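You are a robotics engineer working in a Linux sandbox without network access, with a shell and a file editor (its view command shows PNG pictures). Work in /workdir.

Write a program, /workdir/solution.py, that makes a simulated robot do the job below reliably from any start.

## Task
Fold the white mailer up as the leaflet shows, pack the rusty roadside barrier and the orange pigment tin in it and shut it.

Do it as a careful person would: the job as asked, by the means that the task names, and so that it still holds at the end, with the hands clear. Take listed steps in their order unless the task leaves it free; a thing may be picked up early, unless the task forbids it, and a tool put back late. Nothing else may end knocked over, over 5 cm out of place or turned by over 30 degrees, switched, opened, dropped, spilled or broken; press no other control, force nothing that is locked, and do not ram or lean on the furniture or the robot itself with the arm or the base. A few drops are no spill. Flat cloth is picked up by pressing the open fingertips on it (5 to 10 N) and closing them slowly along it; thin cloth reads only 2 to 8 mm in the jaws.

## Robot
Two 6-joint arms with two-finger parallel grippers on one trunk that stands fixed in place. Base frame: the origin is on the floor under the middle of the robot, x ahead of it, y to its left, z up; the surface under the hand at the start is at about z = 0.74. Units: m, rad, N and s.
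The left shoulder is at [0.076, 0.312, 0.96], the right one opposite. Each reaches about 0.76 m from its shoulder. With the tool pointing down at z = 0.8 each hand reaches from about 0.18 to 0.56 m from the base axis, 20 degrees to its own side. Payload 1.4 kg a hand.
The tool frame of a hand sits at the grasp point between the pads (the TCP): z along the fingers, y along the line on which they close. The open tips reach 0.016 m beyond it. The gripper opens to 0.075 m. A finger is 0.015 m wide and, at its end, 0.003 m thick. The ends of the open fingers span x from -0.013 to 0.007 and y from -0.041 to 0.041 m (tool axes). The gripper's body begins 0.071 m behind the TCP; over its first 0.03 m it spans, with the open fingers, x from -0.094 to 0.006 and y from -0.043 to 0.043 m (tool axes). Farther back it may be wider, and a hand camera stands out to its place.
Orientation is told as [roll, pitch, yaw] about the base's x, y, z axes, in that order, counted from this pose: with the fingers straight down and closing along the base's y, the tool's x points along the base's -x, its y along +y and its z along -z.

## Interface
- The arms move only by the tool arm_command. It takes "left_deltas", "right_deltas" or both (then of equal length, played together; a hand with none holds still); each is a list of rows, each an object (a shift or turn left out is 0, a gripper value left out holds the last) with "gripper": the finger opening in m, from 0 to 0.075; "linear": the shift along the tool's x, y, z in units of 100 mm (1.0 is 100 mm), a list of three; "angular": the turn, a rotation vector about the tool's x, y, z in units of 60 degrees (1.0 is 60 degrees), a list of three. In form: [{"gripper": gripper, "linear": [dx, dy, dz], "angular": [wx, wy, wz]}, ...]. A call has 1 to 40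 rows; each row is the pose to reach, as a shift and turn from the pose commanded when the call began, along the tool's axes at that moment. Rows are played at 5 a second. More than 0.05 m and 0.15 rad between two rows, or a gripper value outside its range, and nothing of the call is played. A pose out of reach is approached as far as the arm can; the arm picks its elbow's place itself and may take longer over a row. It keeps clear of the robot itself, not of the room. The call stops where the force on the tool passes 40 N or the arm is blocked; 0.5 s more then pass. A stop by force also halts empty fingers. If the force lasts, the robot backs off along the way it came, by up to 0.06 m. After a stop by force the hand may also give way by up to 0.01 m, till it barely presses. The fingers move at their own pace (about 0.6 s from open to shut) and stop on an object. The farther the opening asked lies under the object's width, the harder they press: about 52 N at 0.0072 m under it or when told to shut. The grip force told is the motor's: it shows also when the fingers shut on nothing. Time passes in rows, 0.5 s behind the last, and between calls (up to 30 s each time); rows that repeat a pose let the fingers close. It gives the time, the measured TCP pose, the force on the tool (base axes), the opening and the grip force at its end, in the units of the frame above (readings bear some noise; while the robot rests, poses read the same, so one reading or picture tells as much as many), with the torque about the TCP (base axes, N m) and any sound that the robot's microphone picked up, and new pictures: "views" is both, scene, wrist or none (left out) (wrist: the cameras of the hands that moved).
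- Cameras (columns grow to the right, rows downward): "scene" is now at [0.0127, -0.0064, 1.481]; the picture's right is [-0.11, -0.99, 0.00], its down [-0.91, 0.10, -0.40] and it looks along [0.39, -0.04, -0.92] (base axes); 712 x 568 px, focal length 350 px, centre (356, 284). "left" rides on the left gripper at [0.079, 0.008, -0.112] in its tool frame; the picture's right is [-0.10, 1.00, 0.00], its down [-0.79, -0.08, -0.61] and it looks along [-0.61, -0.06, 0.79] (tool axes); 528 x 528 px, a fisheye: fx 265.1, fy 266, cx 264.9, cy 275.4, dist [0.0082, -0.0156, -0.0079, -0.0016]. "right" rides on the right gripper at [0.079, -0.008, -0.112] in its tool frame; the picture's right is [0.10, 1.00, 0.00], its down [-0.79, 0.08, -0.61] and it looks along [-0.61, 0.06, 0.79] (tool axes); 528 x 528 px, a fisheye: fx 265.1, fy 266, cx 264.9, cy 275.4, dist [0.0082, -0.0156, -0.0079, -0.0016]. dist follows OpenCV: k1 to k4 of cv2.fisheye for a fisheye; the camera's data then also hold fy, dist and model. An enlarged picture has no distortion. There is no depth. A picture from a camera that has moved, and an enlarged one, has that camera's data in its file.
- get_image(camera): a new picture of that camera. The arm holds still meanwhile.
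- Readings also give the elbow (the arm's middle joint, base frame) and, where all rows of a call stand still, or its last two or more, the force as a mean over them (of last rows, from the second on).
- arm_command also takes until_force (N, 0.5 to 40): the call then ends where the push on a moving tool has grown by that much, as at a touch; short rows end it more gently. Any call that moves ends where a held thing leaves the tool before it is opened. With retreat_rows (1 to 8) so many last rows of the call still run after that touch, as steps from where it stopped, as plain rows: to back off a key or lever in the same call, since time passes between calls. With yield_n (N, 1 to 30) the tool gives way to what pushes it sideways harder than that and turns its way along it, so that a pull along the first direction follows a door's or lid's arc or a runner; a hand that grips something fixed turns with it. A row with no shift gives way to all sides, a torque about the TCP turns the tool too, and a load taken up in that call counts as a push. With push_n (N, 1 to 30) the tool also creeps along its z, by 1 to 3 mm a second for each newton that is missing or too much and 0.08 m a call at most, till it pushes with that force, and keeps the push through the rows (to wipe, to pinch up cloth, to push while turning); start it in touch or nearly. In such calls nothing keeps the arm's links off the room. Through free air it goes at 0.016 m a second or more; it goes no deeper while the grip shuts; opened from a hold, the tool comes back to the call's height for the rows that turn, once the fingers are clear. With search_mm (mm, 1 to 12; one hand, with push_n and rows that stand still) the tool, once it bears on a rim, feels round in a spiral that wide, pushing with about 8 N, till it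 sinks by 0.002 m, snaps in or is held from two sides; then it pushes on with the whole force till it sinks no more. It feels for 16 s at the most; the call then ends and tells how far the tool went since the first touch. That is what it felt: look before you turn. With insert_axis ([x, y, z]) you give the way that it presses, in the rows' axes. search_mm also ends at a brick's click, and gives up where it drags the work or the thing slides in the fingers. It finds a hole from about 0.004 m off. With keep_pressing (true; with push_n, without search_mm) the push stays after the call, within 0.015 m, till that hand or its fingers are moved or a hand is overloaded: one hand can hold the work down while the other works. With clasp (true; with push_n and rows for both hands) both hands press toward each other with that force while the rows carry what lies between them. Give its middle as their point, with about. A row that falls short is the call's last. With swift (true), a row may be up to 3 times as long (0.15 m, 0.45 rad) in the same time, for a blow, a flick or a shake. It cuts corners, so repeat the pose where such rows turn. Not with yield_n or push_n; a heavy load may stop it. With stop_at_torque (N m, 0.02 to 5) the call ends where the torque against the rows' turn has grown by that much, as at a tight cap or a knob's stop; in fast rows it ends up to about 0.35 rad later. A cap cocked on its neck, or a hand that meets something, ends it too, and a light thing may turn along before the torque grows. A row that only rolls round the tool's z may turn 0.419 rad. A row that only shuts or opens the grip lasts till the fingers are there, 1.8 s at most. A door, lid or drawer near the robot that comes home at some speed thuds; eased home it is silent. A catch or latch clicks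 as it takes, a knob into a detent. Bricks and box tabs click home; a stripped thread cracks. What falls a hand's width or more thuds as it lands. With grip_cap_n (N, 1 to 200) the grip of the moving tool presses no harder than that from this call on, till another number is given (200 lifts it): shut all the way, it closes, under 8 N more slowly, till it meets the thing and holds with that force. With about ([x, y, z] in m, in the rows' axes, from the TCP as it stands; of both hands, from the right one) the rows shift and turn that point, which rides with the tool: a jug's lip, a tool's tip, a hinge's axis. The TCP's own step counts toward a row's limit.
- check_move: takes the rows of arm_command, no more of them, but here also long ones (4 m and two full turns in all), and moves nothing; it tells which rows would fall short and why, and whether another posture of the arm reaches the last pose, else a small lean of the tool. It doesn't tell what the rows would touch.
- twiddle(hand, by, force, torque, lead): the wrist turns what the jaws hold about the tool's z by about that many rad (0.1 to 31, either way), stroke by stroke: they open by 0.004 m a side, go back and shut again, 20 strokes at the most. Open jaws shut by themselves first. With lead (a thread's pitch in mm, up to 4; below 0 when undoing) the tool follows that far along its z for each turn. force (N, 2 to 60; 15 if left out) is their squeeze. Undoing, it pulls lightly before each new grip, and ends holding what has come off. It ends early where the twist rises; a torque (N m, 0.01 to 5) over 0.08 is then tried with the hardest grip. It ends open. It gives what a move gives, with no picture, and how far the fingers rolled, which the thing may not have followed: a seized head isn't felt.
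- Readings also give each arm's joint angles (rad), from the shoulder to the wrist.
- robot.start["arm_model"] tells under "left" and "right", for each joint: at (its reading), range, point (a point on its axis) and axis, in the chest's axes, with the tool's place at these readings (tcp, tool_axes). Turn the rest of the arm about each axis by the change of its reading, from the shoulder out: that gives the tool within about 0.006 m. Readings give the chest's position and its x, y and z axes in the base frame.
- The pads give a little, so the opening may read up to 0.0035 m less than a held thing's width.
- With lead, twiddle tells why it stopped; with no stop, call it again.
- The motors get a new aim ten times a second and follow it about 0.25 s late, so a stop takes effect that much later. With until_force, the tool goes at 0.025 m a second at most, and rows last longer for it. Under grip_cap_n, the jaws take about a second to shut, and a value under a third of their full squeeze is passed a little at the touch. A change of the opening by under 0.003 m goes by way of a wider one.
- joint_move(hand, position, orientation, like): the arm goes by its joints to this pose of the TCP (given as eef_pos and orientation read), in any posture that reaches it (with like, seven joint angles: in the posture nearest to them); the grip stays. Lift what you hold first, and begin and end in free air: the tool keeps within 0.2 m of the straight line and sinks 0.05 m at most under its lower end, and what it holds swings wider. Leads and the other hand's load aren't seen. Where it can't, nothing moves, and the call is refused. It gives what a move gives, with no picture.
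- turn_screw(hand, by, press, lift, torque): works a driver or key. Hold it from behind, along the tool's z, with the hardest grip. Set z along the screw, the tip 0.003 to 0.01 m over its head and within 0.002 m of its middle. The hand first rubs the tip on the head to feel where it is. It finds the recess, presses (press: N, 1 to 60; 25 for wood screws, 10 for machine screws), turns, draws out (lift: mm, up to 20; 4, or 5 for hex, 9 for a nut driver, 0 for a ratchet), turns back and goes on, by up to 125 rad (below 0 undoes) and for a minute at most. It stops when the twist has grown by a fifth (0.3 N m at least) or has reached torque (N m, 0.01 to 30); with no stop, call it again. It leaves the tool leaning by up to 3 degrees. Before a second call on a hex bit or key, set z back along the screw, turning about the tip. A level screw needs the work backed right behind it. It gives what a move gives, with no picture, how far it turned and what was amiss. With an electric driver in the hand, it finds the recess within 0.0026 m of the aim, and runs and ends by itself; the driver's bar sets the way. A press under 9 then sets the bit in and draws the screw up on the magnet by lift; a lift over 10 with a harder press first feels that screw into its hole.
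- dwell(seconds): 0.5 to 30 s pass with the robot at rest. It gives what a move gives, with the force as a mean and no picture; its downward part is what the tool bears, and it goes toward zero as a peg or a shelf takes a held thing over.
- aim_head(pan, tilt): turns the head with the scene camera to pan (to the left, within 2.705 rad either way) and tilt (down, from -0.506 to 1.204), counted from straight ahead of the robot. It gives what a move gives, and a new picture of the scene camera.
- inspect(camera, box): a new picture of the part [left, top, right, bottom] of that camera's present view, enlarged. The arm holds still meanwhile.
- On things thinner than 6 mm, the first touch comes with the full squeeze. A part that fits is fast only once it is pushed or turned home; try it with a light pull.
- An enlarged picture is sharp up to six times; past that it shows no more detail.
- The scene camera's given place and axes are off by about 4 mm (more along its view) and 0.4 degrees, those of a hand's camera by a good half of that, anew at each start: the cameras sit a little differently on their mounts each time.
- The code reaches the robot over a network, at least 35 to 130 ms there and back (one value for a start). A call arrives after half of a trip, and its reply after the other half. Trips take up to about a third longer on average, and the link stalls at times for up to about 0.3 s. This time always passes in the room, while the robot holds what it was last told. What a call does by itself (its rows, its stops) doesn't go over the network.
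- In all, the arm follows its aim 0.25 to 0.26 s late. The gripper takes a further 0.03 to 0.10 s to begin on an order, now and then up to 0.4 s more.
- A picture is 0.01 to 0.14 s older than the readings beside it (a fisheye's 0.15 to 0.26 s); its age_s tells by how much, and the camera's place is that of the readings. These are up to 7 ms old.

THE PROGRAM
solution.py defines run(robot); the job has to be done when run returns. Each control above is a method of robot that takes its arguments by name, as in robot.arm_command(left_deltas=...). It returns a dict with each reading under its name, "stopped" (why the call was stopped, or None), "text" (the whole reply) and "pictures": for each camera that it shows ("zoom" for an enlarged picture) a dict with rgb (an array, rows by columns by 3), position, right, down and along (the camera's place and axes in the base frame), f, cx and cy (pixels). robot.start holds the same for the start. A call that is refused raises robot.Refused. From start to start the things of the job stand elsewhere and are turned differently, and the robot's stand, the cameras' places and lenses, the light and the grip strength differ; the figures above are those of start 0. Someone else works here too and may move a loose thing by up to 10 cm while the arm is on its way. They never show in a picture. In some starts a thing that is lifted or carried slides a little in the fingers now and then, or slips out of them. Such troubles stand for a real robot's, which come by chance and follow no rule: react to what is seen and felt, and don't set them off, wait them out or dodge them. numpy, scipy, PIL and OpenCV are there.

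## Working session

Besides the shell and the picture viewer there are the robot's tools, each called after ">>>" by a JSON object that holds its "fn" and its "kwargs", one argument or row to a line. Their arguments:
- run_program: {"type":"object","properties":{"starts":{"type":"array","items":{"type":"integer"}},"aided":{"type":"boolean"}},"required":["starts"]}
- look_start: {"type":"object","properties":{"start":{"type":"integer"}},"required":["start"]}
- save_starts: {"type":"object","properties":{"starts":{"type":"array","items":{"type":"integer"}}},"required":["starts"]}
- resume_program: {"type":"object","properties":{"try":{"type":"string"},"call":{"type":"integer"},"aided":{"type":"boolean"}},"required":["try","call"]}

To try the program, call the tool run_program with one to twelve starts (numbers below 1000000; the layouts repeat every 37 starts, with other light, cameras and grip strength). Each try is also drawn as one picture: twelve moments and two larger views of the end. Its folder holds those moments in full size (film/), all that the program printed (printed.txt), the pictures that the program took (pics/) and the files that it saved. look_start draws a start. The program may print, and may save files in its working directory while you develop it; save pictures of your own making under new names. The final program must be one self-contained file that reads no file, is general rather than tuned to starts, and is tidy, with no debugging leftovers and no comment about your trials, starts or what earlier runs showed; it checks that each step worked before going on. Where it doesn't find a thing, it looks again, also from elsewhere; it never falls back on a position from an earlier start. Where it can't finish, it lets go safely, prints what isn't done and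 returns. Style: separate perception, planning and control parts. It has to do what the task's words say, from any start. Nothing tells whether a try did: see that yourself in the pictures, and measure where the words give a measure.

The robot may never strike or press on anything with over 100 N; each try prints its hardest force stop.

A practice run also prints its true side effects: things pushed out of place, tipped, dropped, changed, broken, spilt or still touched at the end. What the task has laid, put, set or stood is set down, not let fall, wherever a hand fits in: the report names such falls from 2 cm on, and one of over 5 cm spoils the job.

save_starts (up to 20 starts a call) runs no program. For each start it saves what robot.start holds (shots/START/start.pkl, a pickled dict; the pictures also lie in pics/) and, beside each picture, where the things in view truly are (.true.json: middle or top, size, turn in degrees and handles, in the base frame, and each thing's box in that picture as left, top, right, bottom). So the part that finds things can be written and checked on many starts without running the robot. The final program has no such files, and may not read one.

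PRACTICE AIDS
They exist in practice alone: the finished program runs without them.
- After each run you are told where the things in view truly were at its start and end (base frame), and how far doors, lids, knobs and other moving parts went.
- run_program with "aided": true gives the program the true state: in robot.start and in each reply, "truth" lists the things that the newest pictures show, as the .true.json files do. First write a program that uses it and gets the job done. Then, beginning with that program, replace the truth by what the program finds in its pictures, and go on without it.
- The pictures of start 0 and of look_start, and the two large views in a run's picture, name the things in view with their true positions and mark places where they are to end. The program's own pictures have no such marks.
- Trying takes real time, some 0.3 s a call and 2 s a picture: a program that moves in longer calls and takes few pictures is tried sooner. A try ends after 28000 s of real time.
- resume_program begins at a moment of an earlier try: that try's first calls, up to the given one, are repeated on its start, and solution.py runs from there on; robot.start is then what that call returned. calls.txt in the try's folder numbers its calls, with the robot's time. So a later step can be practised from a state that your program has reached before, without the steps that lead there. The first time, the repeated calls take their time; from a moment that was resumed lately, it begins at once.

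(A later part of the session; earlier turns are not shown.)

```bash
cd /workdir; cat dev/strokes.py dev/moves.py
```

```text
TIP = (1, 0, 16)
LENGTHS = {"front": 65.4, "inner": 64.6, "wing": 56.5, "flap": 60.5, "ear": 58.7, "lid": 150.0}


def between(states, step=12.0):
    """These states of the mailer with others between, no more than so many degrees or millimetres apart."""
    way = [states[0]]
    for a, b in zip(states[:-1], states[1:]):
        change = max(np.degrees(np.abs(b.angles - a.angles).sum() + np.linalg.norm(rotvec(b.R @ a.R.T))),
                     np.linalg.norm(b.origin - a.origin) / MM / 2)
        count = max(1, int(np.ceil(change / step)))
        way += [a.toward(b, (i + 1) / count) for i in range(count)]
    return way


def flat_on(mailer, name, pitch, flip, lean=0.0):
    """Tool axes with the pads flat on a panel folded farther by the lean, pointing at its crease but for the pitch."""
    along, out, inside = mailer.axes(name)
    c, s = column(cosd(lean)), column(sind(lean))
    out, inside = c * out + s * inside, c * inside - s * out
    return tool_frame(column(sind(pitch)) * along - column(cosd(pitch)) * out, column(np.sign(flip)) * inside)


def drawn_back(step, distances, opening, mailer=None, touch=None):
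    return [Step(step.p - step.R[..., 2] * d * MM, step.R, (0, 0, 0), opening, mailer or step.mailer,
                 step.touch if touch is None else touch) for d in distances]


def lowest_corner(R):
    return 1 + 5 * np.clip(-R[..., 2, 0] / 0.15, -1, 1)


def pinch_stroke(mailer, name, turn, along, pitch, flip, held=None, gap=2.5, press=26.0):
    """Pinches a panel that lies low between its edge and its crease, and tips it up about the inner fingertip."""
    parent, rest = PANELS[INDEX[name]].parent, mailer[name]
    flat = mailer.folded({name: 0})
    touch = ("table", "footing", name, parent, PANELS[INDEX[parent]].parent or parent)
    edge = LENGTHS[name.split()[-1]] * cosd(rest)
    gap = max(gap, (OPEN - edge) / 2 - 2)

    def step(lean, height, opening, state, push=0.0, share=1.0, speed=0.05):
        R = flat_on(mailer.folded({name: 90 + lean}), name, pitch, flip)
        inner = edge + gap - OPEN if opening == OPEN else edge - opening
        place = flat.on(name, along, inner + (1 - share) * opening / 2, height + 1.5)
        return Step(place, R, vector(lowest_corner(R), share * np.sign(flip) * opening / 2, 16), opening, state,
                    touch, -push * UP, speed)
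    tips = [step(lean, 0, held or OPEN - 2 * gap, mailer.folded({name: rest + lean}), press,
                 speed=0.003 if 0 < lean < 3 and rest < 5 else 0.03)
            for lean in (-2, *np.linspace(2, turn, 5))]
    after = mailer.folded({name: sprung_back(rest + turn)})
    return {"hover": [step(-3, 30 + 65 * sind(rest), OPEN, mailer), step(-3, 8, OPEN, mailer)],
            "land": [step(-3, 0, OPEN, mailer, speed=0.02), step(-3, -1, OPEN, mailer, press, 0.45, 0.03)],
            "tip": tips,
            "leave": [step(turn, 1, OPEN, after), step(turn / 2, 15, OPEN, after, speed=0.1),
                      step(-3, 30 + 65 * sind(after[name]), OPEN, after, speed=0.1)]}


def turning_force(state, crease, rest, place):
    """The push at this place that holds a crease at its angle."""
    _, out, inside = state.axes(crease)
    way = np.cross(np.cross(out, inside), np.mean(np.reshape(place, (-1, 3)), 0) - state.on(crease, 0, 0))
    return way / (way @ way) * crease_moment(crease, rest, state[crease])


def grip_stroke(rest, states, name, along, out, pitch, flip, press=0.0, touch=(), lever=None, bearing=None):
    """Takes a raised panel between the pads, leads it through these states and lets go in the last.

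    While a crease turns, the hand presses down with so many newtons, at the grip or at the bearing (X, Y).
    The lever is a crease that is turned by a push rather than by the pads' hold.
    """
    touch = (name, *touch)

    def step(state, force=0.0, aside=0.0):
        place = state.on(name, along, out, aside)
        push = turning_force(state, lever, rest[lever], place) if lever and force else 0
        return Step(place, flat_on(state, name, pitch, flip), TIP, 0, state, touch, push - force * UP,
                    moment=np.cross(state.at(*bearing) - place, -force * UP) if bearing else (0, 0, 0))
    span = LENGTHS[name.split()[-1]]
    corners = rest.on(name, np.array([-25, 25, 0]), np.array([span, span, 30]))
    astray = (corners - states[0].on(name, 0, 0)) @ states[0].axes(name)[2] / MM
    forces = [0.0] + [press * np.any(a.angles != b.angles) for a, b in zip(states[:-2], states[1:])] + [0.0]
    return {"reach": drawn_back(step(states[0], aside=(astray.min() + astray.max()) / 2), (55, 35, 15, 0),
                                min(np.ptp(astray) + 28, OPEN), rest),
            "lead": [step(state, force) for state, force in zip(states, forces)],
            "leave": drawn_back(step(states[-1]), (0, 25, 50), 32)}


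def flatten_stroke(mailer, name, along, out, pitch, flip, start=72, end=178):
    """Leads a wall upright in a grip, presses it on down with the outer fingertip and lets it come back."""
    rest, after = mailer[name], sprung_back(end)

    def step(angle, rested):
        state, slant = mailer.folded({name: angle}), angle - 88
        opening = 3 + (LENGTHS[name] + 8 - np.min(out)) * sind(slant)
        R = flat_on(mailer.folded({name: 88}), name, pitch * (1 - slant / 180), flip)
        place = state.on(name, along, out + 5 * sind(slant), -1.5)
        push = turning_force(state, name, rested, place)
        if rested == rest:
            push = push + state.axes(name)[2] * np.interp(angle, (88, 100, 140, 170), (0, 2.5, 3.5, 13))
        return Step(place, R, vector(1, -np.sign(flip) * opening / 2, 16), opening, state,
                    (name, "floor", "table"), push)
    up = grip_stroke(mailer, [mailer.folded({name: a}) for a in (start, 88)], name, along, out, pitch, flip)
    ease = [step(a, after) for a in np.linspace(end, after, 5)[1:]]
    return {"reach": up["reach"], "lead": up["lead"], "press": [step(a, rest) for a in np.linspace(88, end, 7)[1:]],
            "ease": ease, "leave": drawn_back(ease[-1], (0, 25, 55), 36)}


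def leaning(mailer, lean_x, lean_y, roll):
    """Tool axes with the hand leaning toward the mailer's X and Y, and the jaws turned from its X."""
    z = -mailer.way(np.tan(np.radians(lean_x)), np.tan(np.radians(lean_y)), 1.0)
    return tool_frame(z, mailer.way(cosd(roll), sind(roll)))


def pin_stroke(states, x, y, lean_x, lean_y, roll, press=20.0):
    """Presses the floor to the table with shut fingertips while the mailer goes through these states."""
    R = leaning(states[0], lean_x, lean_y, roll)
    flat = [name for name in ("back", "left wall", "right wall") if all(s[name] < 5 for s in states)]

    def step(state, height, push=0.0, speed=0.08):
        return Step(state.on("floor", x, 61.5 - y, 1.5 + height), R, vector(lowest_corner(R), 0, 16), 0, state,
                    ("table", "floor", *flat), -push * UP, speed)
    return {"hover": drawn_back(step(states[0], 8), (60, 25, 0), 0),
            "land": [step(states[0].upright, 0, 0, 0.02), step(states[0].upright, -1, press, 0.03)],
            "stay": [step(state, -1, press) for state in states[1:]],
            "leave": drawn_back(step(states[-1].upright, 5), (0, 25, 60), 0)}


def clamp_stroke(states, name, along, out, pitch, flip, press=8.0):
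    """Holds the mailer to the table by a wall that is locked, while it goes through these states."""
    mailer, side = states[0], name.split()[0]
    R, place = flat_on(mailer, name, pitch, flip), mailer.on(name, along, out, 3.4 * (side in HANDS))
    touch = [panel for panel in INDEX if panel.startswith(side) and "wing" not in panel]

    def step(state, force=0.0):
        return Step(place, R, TIP, 0, state, touch, -force * UP, moment=0.7 * np.cross(mailer.origin - place, -force * UP))
    return {"hover": drawn_back(step(mailer), (70, 45, 20, 0), 34), "land": [step(mailer), step(mailer, press)],
            "stay": [step(state, press) for state in states[1:]],
            "leave": [step(states[-1])] + drawn_back(step(states[-1]), (0, 30, 70), 34)}


def roll_stroke(mailer, side, along, pitch, tilt, press=27.0):
    """Pushes a side wall up and its inner wall over with one fingertip, while the other comes to back the wall.

    Then the hand slides straight down till its body bears on the roll, and presses the tabs into their slots.
    """
    wall, top, roll = (f"{side} {part}" for part in ("wall", "top", "inner"))
    touch = wall, top, roll, side + " front ear", side + " back ear"
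    flip, slant = 1 if side == "right" else -1, 46.5
    low, rest, home = mailer[wall], mailer[roll], mailer.folded({wall: 90, top: 90, roll: 90})

    def step(raised, rolled, lean, opening, out=39, push=(0, 0), share=0.0):
        state = mailer.folded({wall: raised, top: 0, roll: rolled})
        R = flat_on(state, wall, pitch + share * (slant - pitch), flip, 90 - lean - raised)
        return Step(state.on(roll, along, out, -1.5), R, vector(5, flip * opening / 2, 16), opening, state, touch,
                    push[0] * mailer.way(-flip, 0) - push[1] * UP, 0.05)

    def seated(height, force, opening, backing=True):
        place = home.on(wall, along - 63.5, 66.5 + height, max(opening / 2 - 1.6, 3.4) if backing else 3.4)
        return Step(place, flat_on(home, wall, slant, flip), (3, 0, -71), opening, home,
                    (*touch, "floor", "table", *(name + "!" for name in (*touch, "front"))), -force * UP, 0.04)
    return {"reach": drawn_back(step(low, rest, tilt, 20, 17), (45, 28, 12, 0), 20),
            "up": [step(low + 18, rest + 4, tilt, 20, 18, (1.5, 0)), step(low / 3 + 46, rest + 8, tilt, 34, 26, (1.5, 0)),
                   step(70, rest + 10, tilt / 2 + 23, 48, 33, (1.5, 0)), step(83, rest / 2 + 42, 45, 60, 38, (1.5, 0.5))],
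            "over": [step(88, 92, 34, 51, push=(2, 1.5)), step(88, 110, 16, 42, push=(2, 3), share=0.3),
                     step(88, 128, 0, 35, push=(1.5, 3.5), share=0.7), step(89, 145, 0, 27, push=(1.5, 4), share=1)],
            "down": [seated(14, 5, 27), seated(3, 6, 27)],
            "close": [seated(3, 6, 19), seated(3, 6, 12)],
            "crease": [seated(2, press / 2, 15), seated(0, press, 15)],
            "ease": [seated(3, 2, 13)],
            "seat": [seated(2, press / 2, 10), seated(0, press, 10)],
            "leave": [seated(height, 0, 28, False) for height in (8, 40, 85)]}


def leading_corner(R, way):
    return 1 + 6 * np.clip(R[..., 0] @ way / 0.15, -1, 1)


def wing_stroke(mailer, name, along, pitch, flip, out=41.0):
    """Pushes a wing over with one fingertip, while the other goes behind the lid, and pinches it flat."""
    rest, flat = mailer[name], mailer.folded({name: 0})
    R, (_, outward, inside) = flat_on(flat, name, pitch, flip), flat.axes(name)

    def step(angle, clear, rested=rest, lift=0.0, opening=None):
        state = mailer.folded({name: angle})
        place, thick = state.on(name, along, out, -1.5 - lift), 3 * (angle < 85)
        opening = opening or max(out * sind(angle) - (1.5 + lift) * cosd(angle) + 1.5 + clear - thick, 0)
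        push = turning_force(state, name, rested, place)
        return Step(place, R, vector(leading_corner(R, -outward), np.sign(flip) * (opening / 2 + thick), 16), opening,
                    state, (name, "lid"), push - inside * min(push @ inside, 0), 0.04)
    first, square, last = step(rest, 12, lift=7), step(85, 7), step(95, 9, 95, 6)
    return {"reach": drawn_back(first, (50, 25, 0), first.opening),
            "lead": [step(rest + 12, 10), square, step(112, 0, opening=square.opening)],
            "close": [step(angle, clear) for angle, clear in ((132, 3), (154, 0), (178, -4))],
            "leave": [step(160, 6, 160, 3), step(128, 8, 128, 4), *drawn_back(last, (0, 25, 45), last.opening)]}


def tuck_stroke(mailer, along, pitch, flip, lean, out=40.0, narrow=44):
    """One fingertip bends the flap under; the other lands on the lid and brings it down till the flap is in.

    The fingers keep their distance, and the hand rolls over the lid's edge, till the lid is all but shut.
    """
    start, rest, across = mailer.ajar, mailer["flap"], mailer.way(1, 0)

    def pose(state, place, finger, slope, opening, push):
        span, down = mailer.way(0, cosd(slope), sind(slope)), mailer.way(0, sind(slope), -cosd(slope))
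        R = tool_frame(column(cosd(pitch)) * down + column(sind(pitch)) * across, column(np.sign(flip)) * span)
        return Step(place + column(along) * across * MM, R,
                    vector(leading_corner(R, -UP), finger * np.sign(flip) * opening / 2, 16), opening, state,
                    ("flap", "lid"), push, 0.04)

    def on_flap(elevation, flap, slope, opening, lift=0.0):
        state = mailer.lid_at(elevation, flap)
        place = state.on("flap", 0, out + max(100 - flap, 0) / 8, -1.5 - lift)
        push = turning_force(state, "flap", rest, place) + state.axes("lid")[2] * 1.2 * (opening == narrow)
        return pose(state, place, -1, slope, opening, push)

    def astride(elevation, flap=113):
        depth = out * sind(flap) + 1.5 - 1.5 * cosd(flap)
        return on_flap(elevation, flap, max(np.degrees(np.arcsin(depth / narrow)) - elevation, 0), narrow)

    def on_lid(elevation, slope, force, opening=narrow, lift=0.0):
        state = mailer.lid_at(elevation, 100)
        place = state.on("lid", 0, 85 - (opening - narrow) / 2, -1.5 - lift)
        return pose(state, place, 1, slope, opening, mailer.way(0, slope / 40 - force / 6, -force))
    return {"reach": drawn_back(on_flap(start, rest, lean, 60, 7), (45, 20, 0), 60),
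            "close": [on_flap(start - 2, rest + 4, lean, 60), on_flap(start - 8, (rest + 104) / 2, lean / 2, 60),
                      on_flap(start - 10, 100, 0, 60), astride(start - 14, 108),
                      *(astride(e) for e in np.linspace(start - 14, 23, 2 + int((start - 30) / 11))[1:]),
                      on_lid(18, 28, 2.5), on_lid(12, 14, 3), on_lid(7, 3, 3)],
            "leave": [on_lid(7, 3, 2, 58), *(on_lid(7, 3, 0, 58, lift) for lift in (6, 30, 70))]}


def backstop_stroke(states, along, pitch, flip, away):
    """Puts the back of an open fingertip behind the back wall, while the mailer goes through these states."""
    wall = states[0].folded({"back": 85})
    flat, inside = flat_on(wall, "back", pitch, flip), wall.axes("back")[2]
    R = tool_frame(flat[..., 2] + column(np.tan(np.radians(away))) * inside, flat[..., 1])

    def step(state, gap):
        return Step(wall.on("back", along, 42, -4.5 - gap), R, vector(1, np.sign(flip) * OPEN / 2, 16), OPEN, state,
                    ("back", "lid"), speed=0.04)
    return {"hover": drawn_back(step(states[0], 18), (35, 15, 0), OPEN, touch=()), "land": [step(states[0], 3)],
            "stay": [step(state, 3) for state in states[1:]],
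            "leave": drawn_back(step(states[-1], 14), (0, 20, 45), OPEN, touch=())}


def shut_stroke(mailer, x, out, lean_x, lean_y, roll, press=1.5):
    """Presses the lid down with shut fingertips."""
    R, start = leaning(mailer, lean_x, lean_y, roll), mailer.ajar

    def step(elevation, height, push=0.0, speed=0.03):
        state = mailer.lid_at(elevation, 88 + elevation / 2)
        return Step(state.on("lid", x, out, -1.5 - height), R, vector(lowest_corner(R), 0, 16), 0, state,
                    ("lid", "flap"), -push * UP, speed)
    return {"reach": drawn_back(step(start, 10), (50, 20, 0), 0),
            "lead": [step(start, 2)], "close": [step(start / 2 + 1, 0, press / 2), step(2, 0, press)],
            "leave": [step(2, 3), step(0, 25, speed=0.08), step(0, 70, speed=0.1)]}


def carry_stroke(mailer, name, good, place, turn, end, lean, height, tip_back=0.0, width=None):
    """Takes one of the goods from above and sets it down at a place; turn and end are the hand's headings there.

    The hand leans along its pads all the while, and toward the mailer's front by tip_back at the end.
    """
    width, clear = width or GOODS[name][1] / MM, 4.0 * (name == "tin")

    def step(spot, heading, raised, opening, back=0.0, push=0.0, speed=0.08):
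        ahead = vector(cosd(heading), sind(heading), 0)
        down = -UP - column(np.tan(np.radians(lean))) * ahead + column(np.tan(np.radians(back))) * mailer.way(0, 1)
        R = tool_frame(down, np.cross(UP, ahead))
        up = clear + raised + np.abs(R[..., 2, 1]) * width / 2
        return Step(spot + column(up) * UP * MM, R, vector(lowest_corner(R), 0, 16), opening, mailer,
                    (name, "table", "floor"), -push * UP, speed)
    source, held, wide = good.centre - good.half[2] * UP, width - 8, width + 24
    return {"hover": [step(source, turn, max(height, 55), wide)],
            "reach": [step(source, turn, 14, wide), step(source, turn, 0, wide, push=3.0 * (clear == 0), speed=0.03)],
            "lift": [step(source, turn, 8, held, speed=0.03), step(source, turn, height, held)],
            "back": [step(source, turn, 8, held), step(source, turn, 0, held, speed=0.02),
                     step(source, turn, 0, wide), step(source, turn, height, wide)],
            "set": [step(place, end, height, held, tip_back), step(place, end, 10, held, tip_back, speed=0.05),
                    step(place, end, 0, held, tip_back, 1.0, 0.02)],
            "leave": [step(place, end, raised, width + 12, tip_back) for raised in (0, 25, max(height, 55))]}


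class Move:
    """A stroke whose free values are yet to be chosen; build takes the mailer and those values."""

    def __init__(self, what, build, hands=HANDS, **ranges):
        self.what, self.build, self.hands, self.ranges = what, build, hands, ranges


class Plan:
    """A move with its hand and its values; called with the mailer, it gives the stroke."""

    def __init__(self, move, hand, cost, values):
        self.move, self.hand, self.cost, self.values = move, hand, cost, values

    def __call__(self, mailer, **more):
        return self.move.build(mailer, **self.values, **more)


def through(mailer, changes):
    """The mailer's states as these changes, of creases or of its pose, are made one after the other.

    A mailer that has tipped is righted after the first change.
    """
    states = [mailer]
    for change in changes[0], *[{"floor": 0}] * mailer.tipped, *changes[1:]:
        states.append(states[-1].folded(change) if isinstance(change, dict) else states[-1].laid(*change))
    return between(states[1:], 15)


SPOTS = {"front": (-80, 80), "inner": (-40, 40, 0, 60), "ear": (-4, 14, 5, 8)}
GRIPS = {"front": dict(along=(-75, 75, 0, 150), out=(22, 35), pitch=(-45, 45, 0, 40)),
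         "inner": dict(along=(-45, 45, 0, 60), out=(25, 38), pitch=(-45, 45, 0, 40)),
         "ear": dict(along=(-12, 16), out=(18, 38), pitch=(-55, 125)),
         "flap": dict(along=(-55, 55, 0, 80), out=(28, 42), pitch=(-50, 50, 0, 40)),
         "wing": dict(along=(-24, -10), out=(26, 42), pitch=(20, 100))}


def beside_notch(along):
    return np.sign(along) * (24 + 0.7 * np.abs(along))


def pinch_move(name, hands=HANDS):
    def build(mailer, along, **values):
        return pinch_stroke(mailer, name, 48, beside_notch(along) if name == "front" else along, **values)
    return Move(f"the edge of the {name}", build, hands, along=SPOTS[name.split()[-1]], pitch=(-35, 35, 0, 12), flip=FLIP)


def bend_move(name, changes, press=3.0, hands=HANDS, touch=(), lever=None, bearing=None, **ranges):
    def build(mailer, **values):
        return grip_stroke(mailer, through(mailer, changes), name, press=press, touch=touch, lever=lever,
                           bearing=bearing, **values)
    return Move("the " + name, build, hands, **{**GRIPS[name.split()[-1]], **ranges}, flip=FLIP)


def back_ear_move(side):
    ear = side + " back ear"
    return bend_move(ear, [{ear: 60}, {ear: 154}, {ear: 95}], out=(20, 32), pitch=(-55, 55, 0, 45))


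def back_wall_move(side, angle):
    """Lifts the back wall by an ear, and eases it to where it rests under the weight of the lid."""
    ear = side + " back ear"

    def build(mailer, **values):
        lifted = through(mailer, [{ear: 88}, {"back": angle}, {"back": angle + 1}])
        lift = grip_stroke(mailer, lifted, ear, press=6.0, lever="back", **values)
        ease = grip_stroke(mailer, through(lifted[-1], [{"back": angle - 20}, {"back": 42}]), ear, press=-1.0, **values)
        return {"reach": lift["reach"], "lead": lift["lead"][:-1], "ease": ease["lead"], "leave": ease["leave"]}
    return Move("the " + ear, build, **GRIPS["ear"], flip=FLIP)


def front_ear_move(side):
    ear = side + " front ear"

    def build(mailer, **values):
        changes = [{ear: mailer[ear], "front": 88}, {ear: 160}, {ear: 130}, {ear: 163}, {ear: 92}, {"front": 90}]
        return grip_stroke(mailer, through(mailer, changes), ear, press=4.0, bearing=(0, -61.5), **values)
    return Move("the " + ear, build, along=(-8, 6), out=(28, 42), pitch=(55, 125, 90, 25), flip=FLIP)


def side_move(side):
    wall, inner = side + " wall", side + " inner"
    return bend_move(inner, [{inner: 55}, {wall: 25, inner: 65}, {wall: 60, inner: 58}, {wall: 84, inner: 44},
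                             {wall: 44, inner: 46}], 1.0, [side], (side + " back ear", side + " front ear"), wall)


def flatten_move(hand):
    def build(mailer, along, **values):
        return flatten_stroke(mailer, "front", beside_notch(along), **values)
    return Move("the front wall", build, [hand], along=(-65, 65, 0, 60), out=(44, 48), pitch=(-30, 30, 0, 15), flip=FLIP)


def roll_move(side):
    return Move(f"the {side} roll", lambda mailer, **values: roll_stroke(mailer, side, **values), [side],
                along=(12, 22, 15, 6), pitch=(0, 50, 40, 25), tilt=(46, 60, 56, 6))


def pin_move(hand, states=(), x=(-20, 62)):
    side = 1 if hand == "right" else -1
    return Move("the floor", lambda mailer, x, **values: pin_stroke([mailer, *states], side * x, **values), [hand],
                x=x, y=(-25, 50), lean_x=(-35, 35, 0, 20), lean_y=(-35, 35, 0, 20), roll=(-180, 180))


def side_pin_move(hand, states=()):
    return pin_move(hand, states, (110, 152))


def clamp_move(hand, states=()):
    wall = hand + " wall"
    return Move("the " + wall, lambda mailer, **values: clamp_stroke([mailer, *states], wall, **values), [hand],
                along=(-30, 25), out=(25, 42), pitch=(10, 60, 25, 25), flip=FLIP)


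def front_clamp_move(hand, states=()):
    way = 1 if hand == "right" else -1

    def build(mailer, along, lean, **values):
        return clamp_stroke([mailer, *states], "front", way * along, pitch=-way * lean, **values)
    return Move("the front", build, [hand], along=(-20, 45, 15, 40), out=(28, 40), lean=(10, 52, 35, 25), flip=FLIP)


def prop_move(hand, states):
    """Takes a back ear, slides the mailer to where these states have it, and holds it to the table there.

    The back wall is at first ajar, so that its ears leave the side walls free to come up, and then upright.
    """
    ear = hand + " back ear"

    def build(mailer, place=states[0].pose, **values):
        def leading(start, *changes):
            way = through(start, changes)
            stroke = grip_stroke(start, way + way[-1:], ear, press=6.0, lever="back", bearing=(0, 61.5), **values)
            return stroke["reach"], stroke["lead"][:-1], stroke["leave"]
        there = mailer.laid(*place)
        reach, ajar, _ = leading(mailer, {ear: 88}, {"back": 66}, place, {"back": 68})
        _, upright, leave = leading(there, {ear: 88, "back": 68}, {"back": 89})
        lowered = grip_stroke(there, through(there, [{ear: 88, "back": 66}, mailer.pose, {"back": mailer["back"] + 4}]), ear, **values)
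        stay = [Step(upright[-1].p, upright[-1].R, (0, 0, 0), 0, state, upright[-1].touch) for state in (upright[-1].mailer, *states)]
        return {"reach": reach, "lead": ajar, "rise": upright[1:], "stay": stay, "leave": leave,
                "lower": lowered["lead"] + lowered["leave"]}
    return Move("the " + ear, build, [hand], along=(-5, 18), out=(25, 42), pitch=(20, 80, 60, 25), flip=FLIP)


def slide_move(mailer, name, way):
    """Slides the mailer by a raised panel; the front wall is stood up on the way."""
    held = max(mailer[name], 62)
    changes = [{name: held}, {name: max(held, 90)}, *way[:-1:3], way[-1], {name: max(mailer[name], 54)}]
    return bend_move(name, changes, **({"pitch": (-55, 125)} if "ear" in name else {}))


def flap_move(angle):
    """Bends the flap with the lid led back a little, so that the hand needn't point upward."""
    return bend_move("flap", [{}, {"lid": -19, "flap": angle}, {"lid": -2, "flap": sprung_back(angle) + 3}], 5.0, bearing=(0, 55))


def wing_move(side, angle):
    wing = side + " wing"
    return bend_move(wing, [{}, {wing: angle}, {wing: sprung_back(angle) + 3}], 5.0, [side], bearing=(0, 55))


def wing_flat_move(side):
    wing = side + " wing"
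    return Move("the " + wing, lambda mailer, **values: wing_stroke(mailer, wing, **values), [side],
                along=(-28, 0), pitch=(10, 55, 25, 25), flip=FLIP)


def tuck_move(hand):
    way = 1 if hand == "right" else -1

    def build(mailer, tilt, **values):
        return tuck_stroke(mailer, pitch=-way * tilt, **values)
    return Move("the flap", build, [hand], along=(-20, 20, 0, 10), tilt=(5, 40, 22, 12), lean=(0, 35, 0, 25), flip=FLIP)


def backstop_move(hand, states=()):
    way = 1 if hand == "right" else -1

    def build(mailer, along, lean, **values):
        return backstop_stroke([mailer, *states], way * along, -way * lean, **values)
    return Move("the back wall", build, [hand], along=(-15, 30, 0, 15), lean=(15, 65, 40, 30), away=(10, 40, 15, 25), flip=FLIP)


def shut_move():
    return Move("the lid", shut_stroke, x=(-40, 40, 0, 30), out=(85, 105), lean_x=(-30, 30, 0, 20),
                lean_y=(-30, 15, 0, 20), roll=(-180, 180))


def carry_move(room, name, place, heading, height, **ranges):
    """Carries one of the goods to place(mailer, **values), the barrier so that it lies along heading(mailer)."""
    def build(mailer, turn, end, lean, tip_back=0.0, width=None, **values):
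        good = room.blocks[name]
        if name == "barrier":
            turn, end = np.degrees(good.yaw) + 180 * (turn > 0), heading(mailer) + 180 * (end > 0)
        return carry_stroke(mailer, name, good, place(mailer, **values), turn, end, lean, height, tip_back, width)
    return Move("the " + name, build, HANDS[::-1], turn=(-180, 180), end=(-180, 180), lean=(-35, 35, 0, 15), **ranges)


def aside_move(room, name, pose):
    return carry_move(room, name, lambda mailer: np.r_[pose[:2], TABLE], lambda mailer: pose[2], 34)


PACKING = {"barrier": dict(x=(-1, 1), y=(17, 27, 23, 3), tip_back=(0, 20, 0, 12)),
           "tin": dict(x=(-35, 35, 0, 40), y=(-29, -22, -26, 2))}


def pack_move(room, name):
    return carry_move(room, name, lambda mailer, x, y: mailer.at(x, y, 3), lambda mailer: mailer.yaw, 88, **PACKING[name])
```

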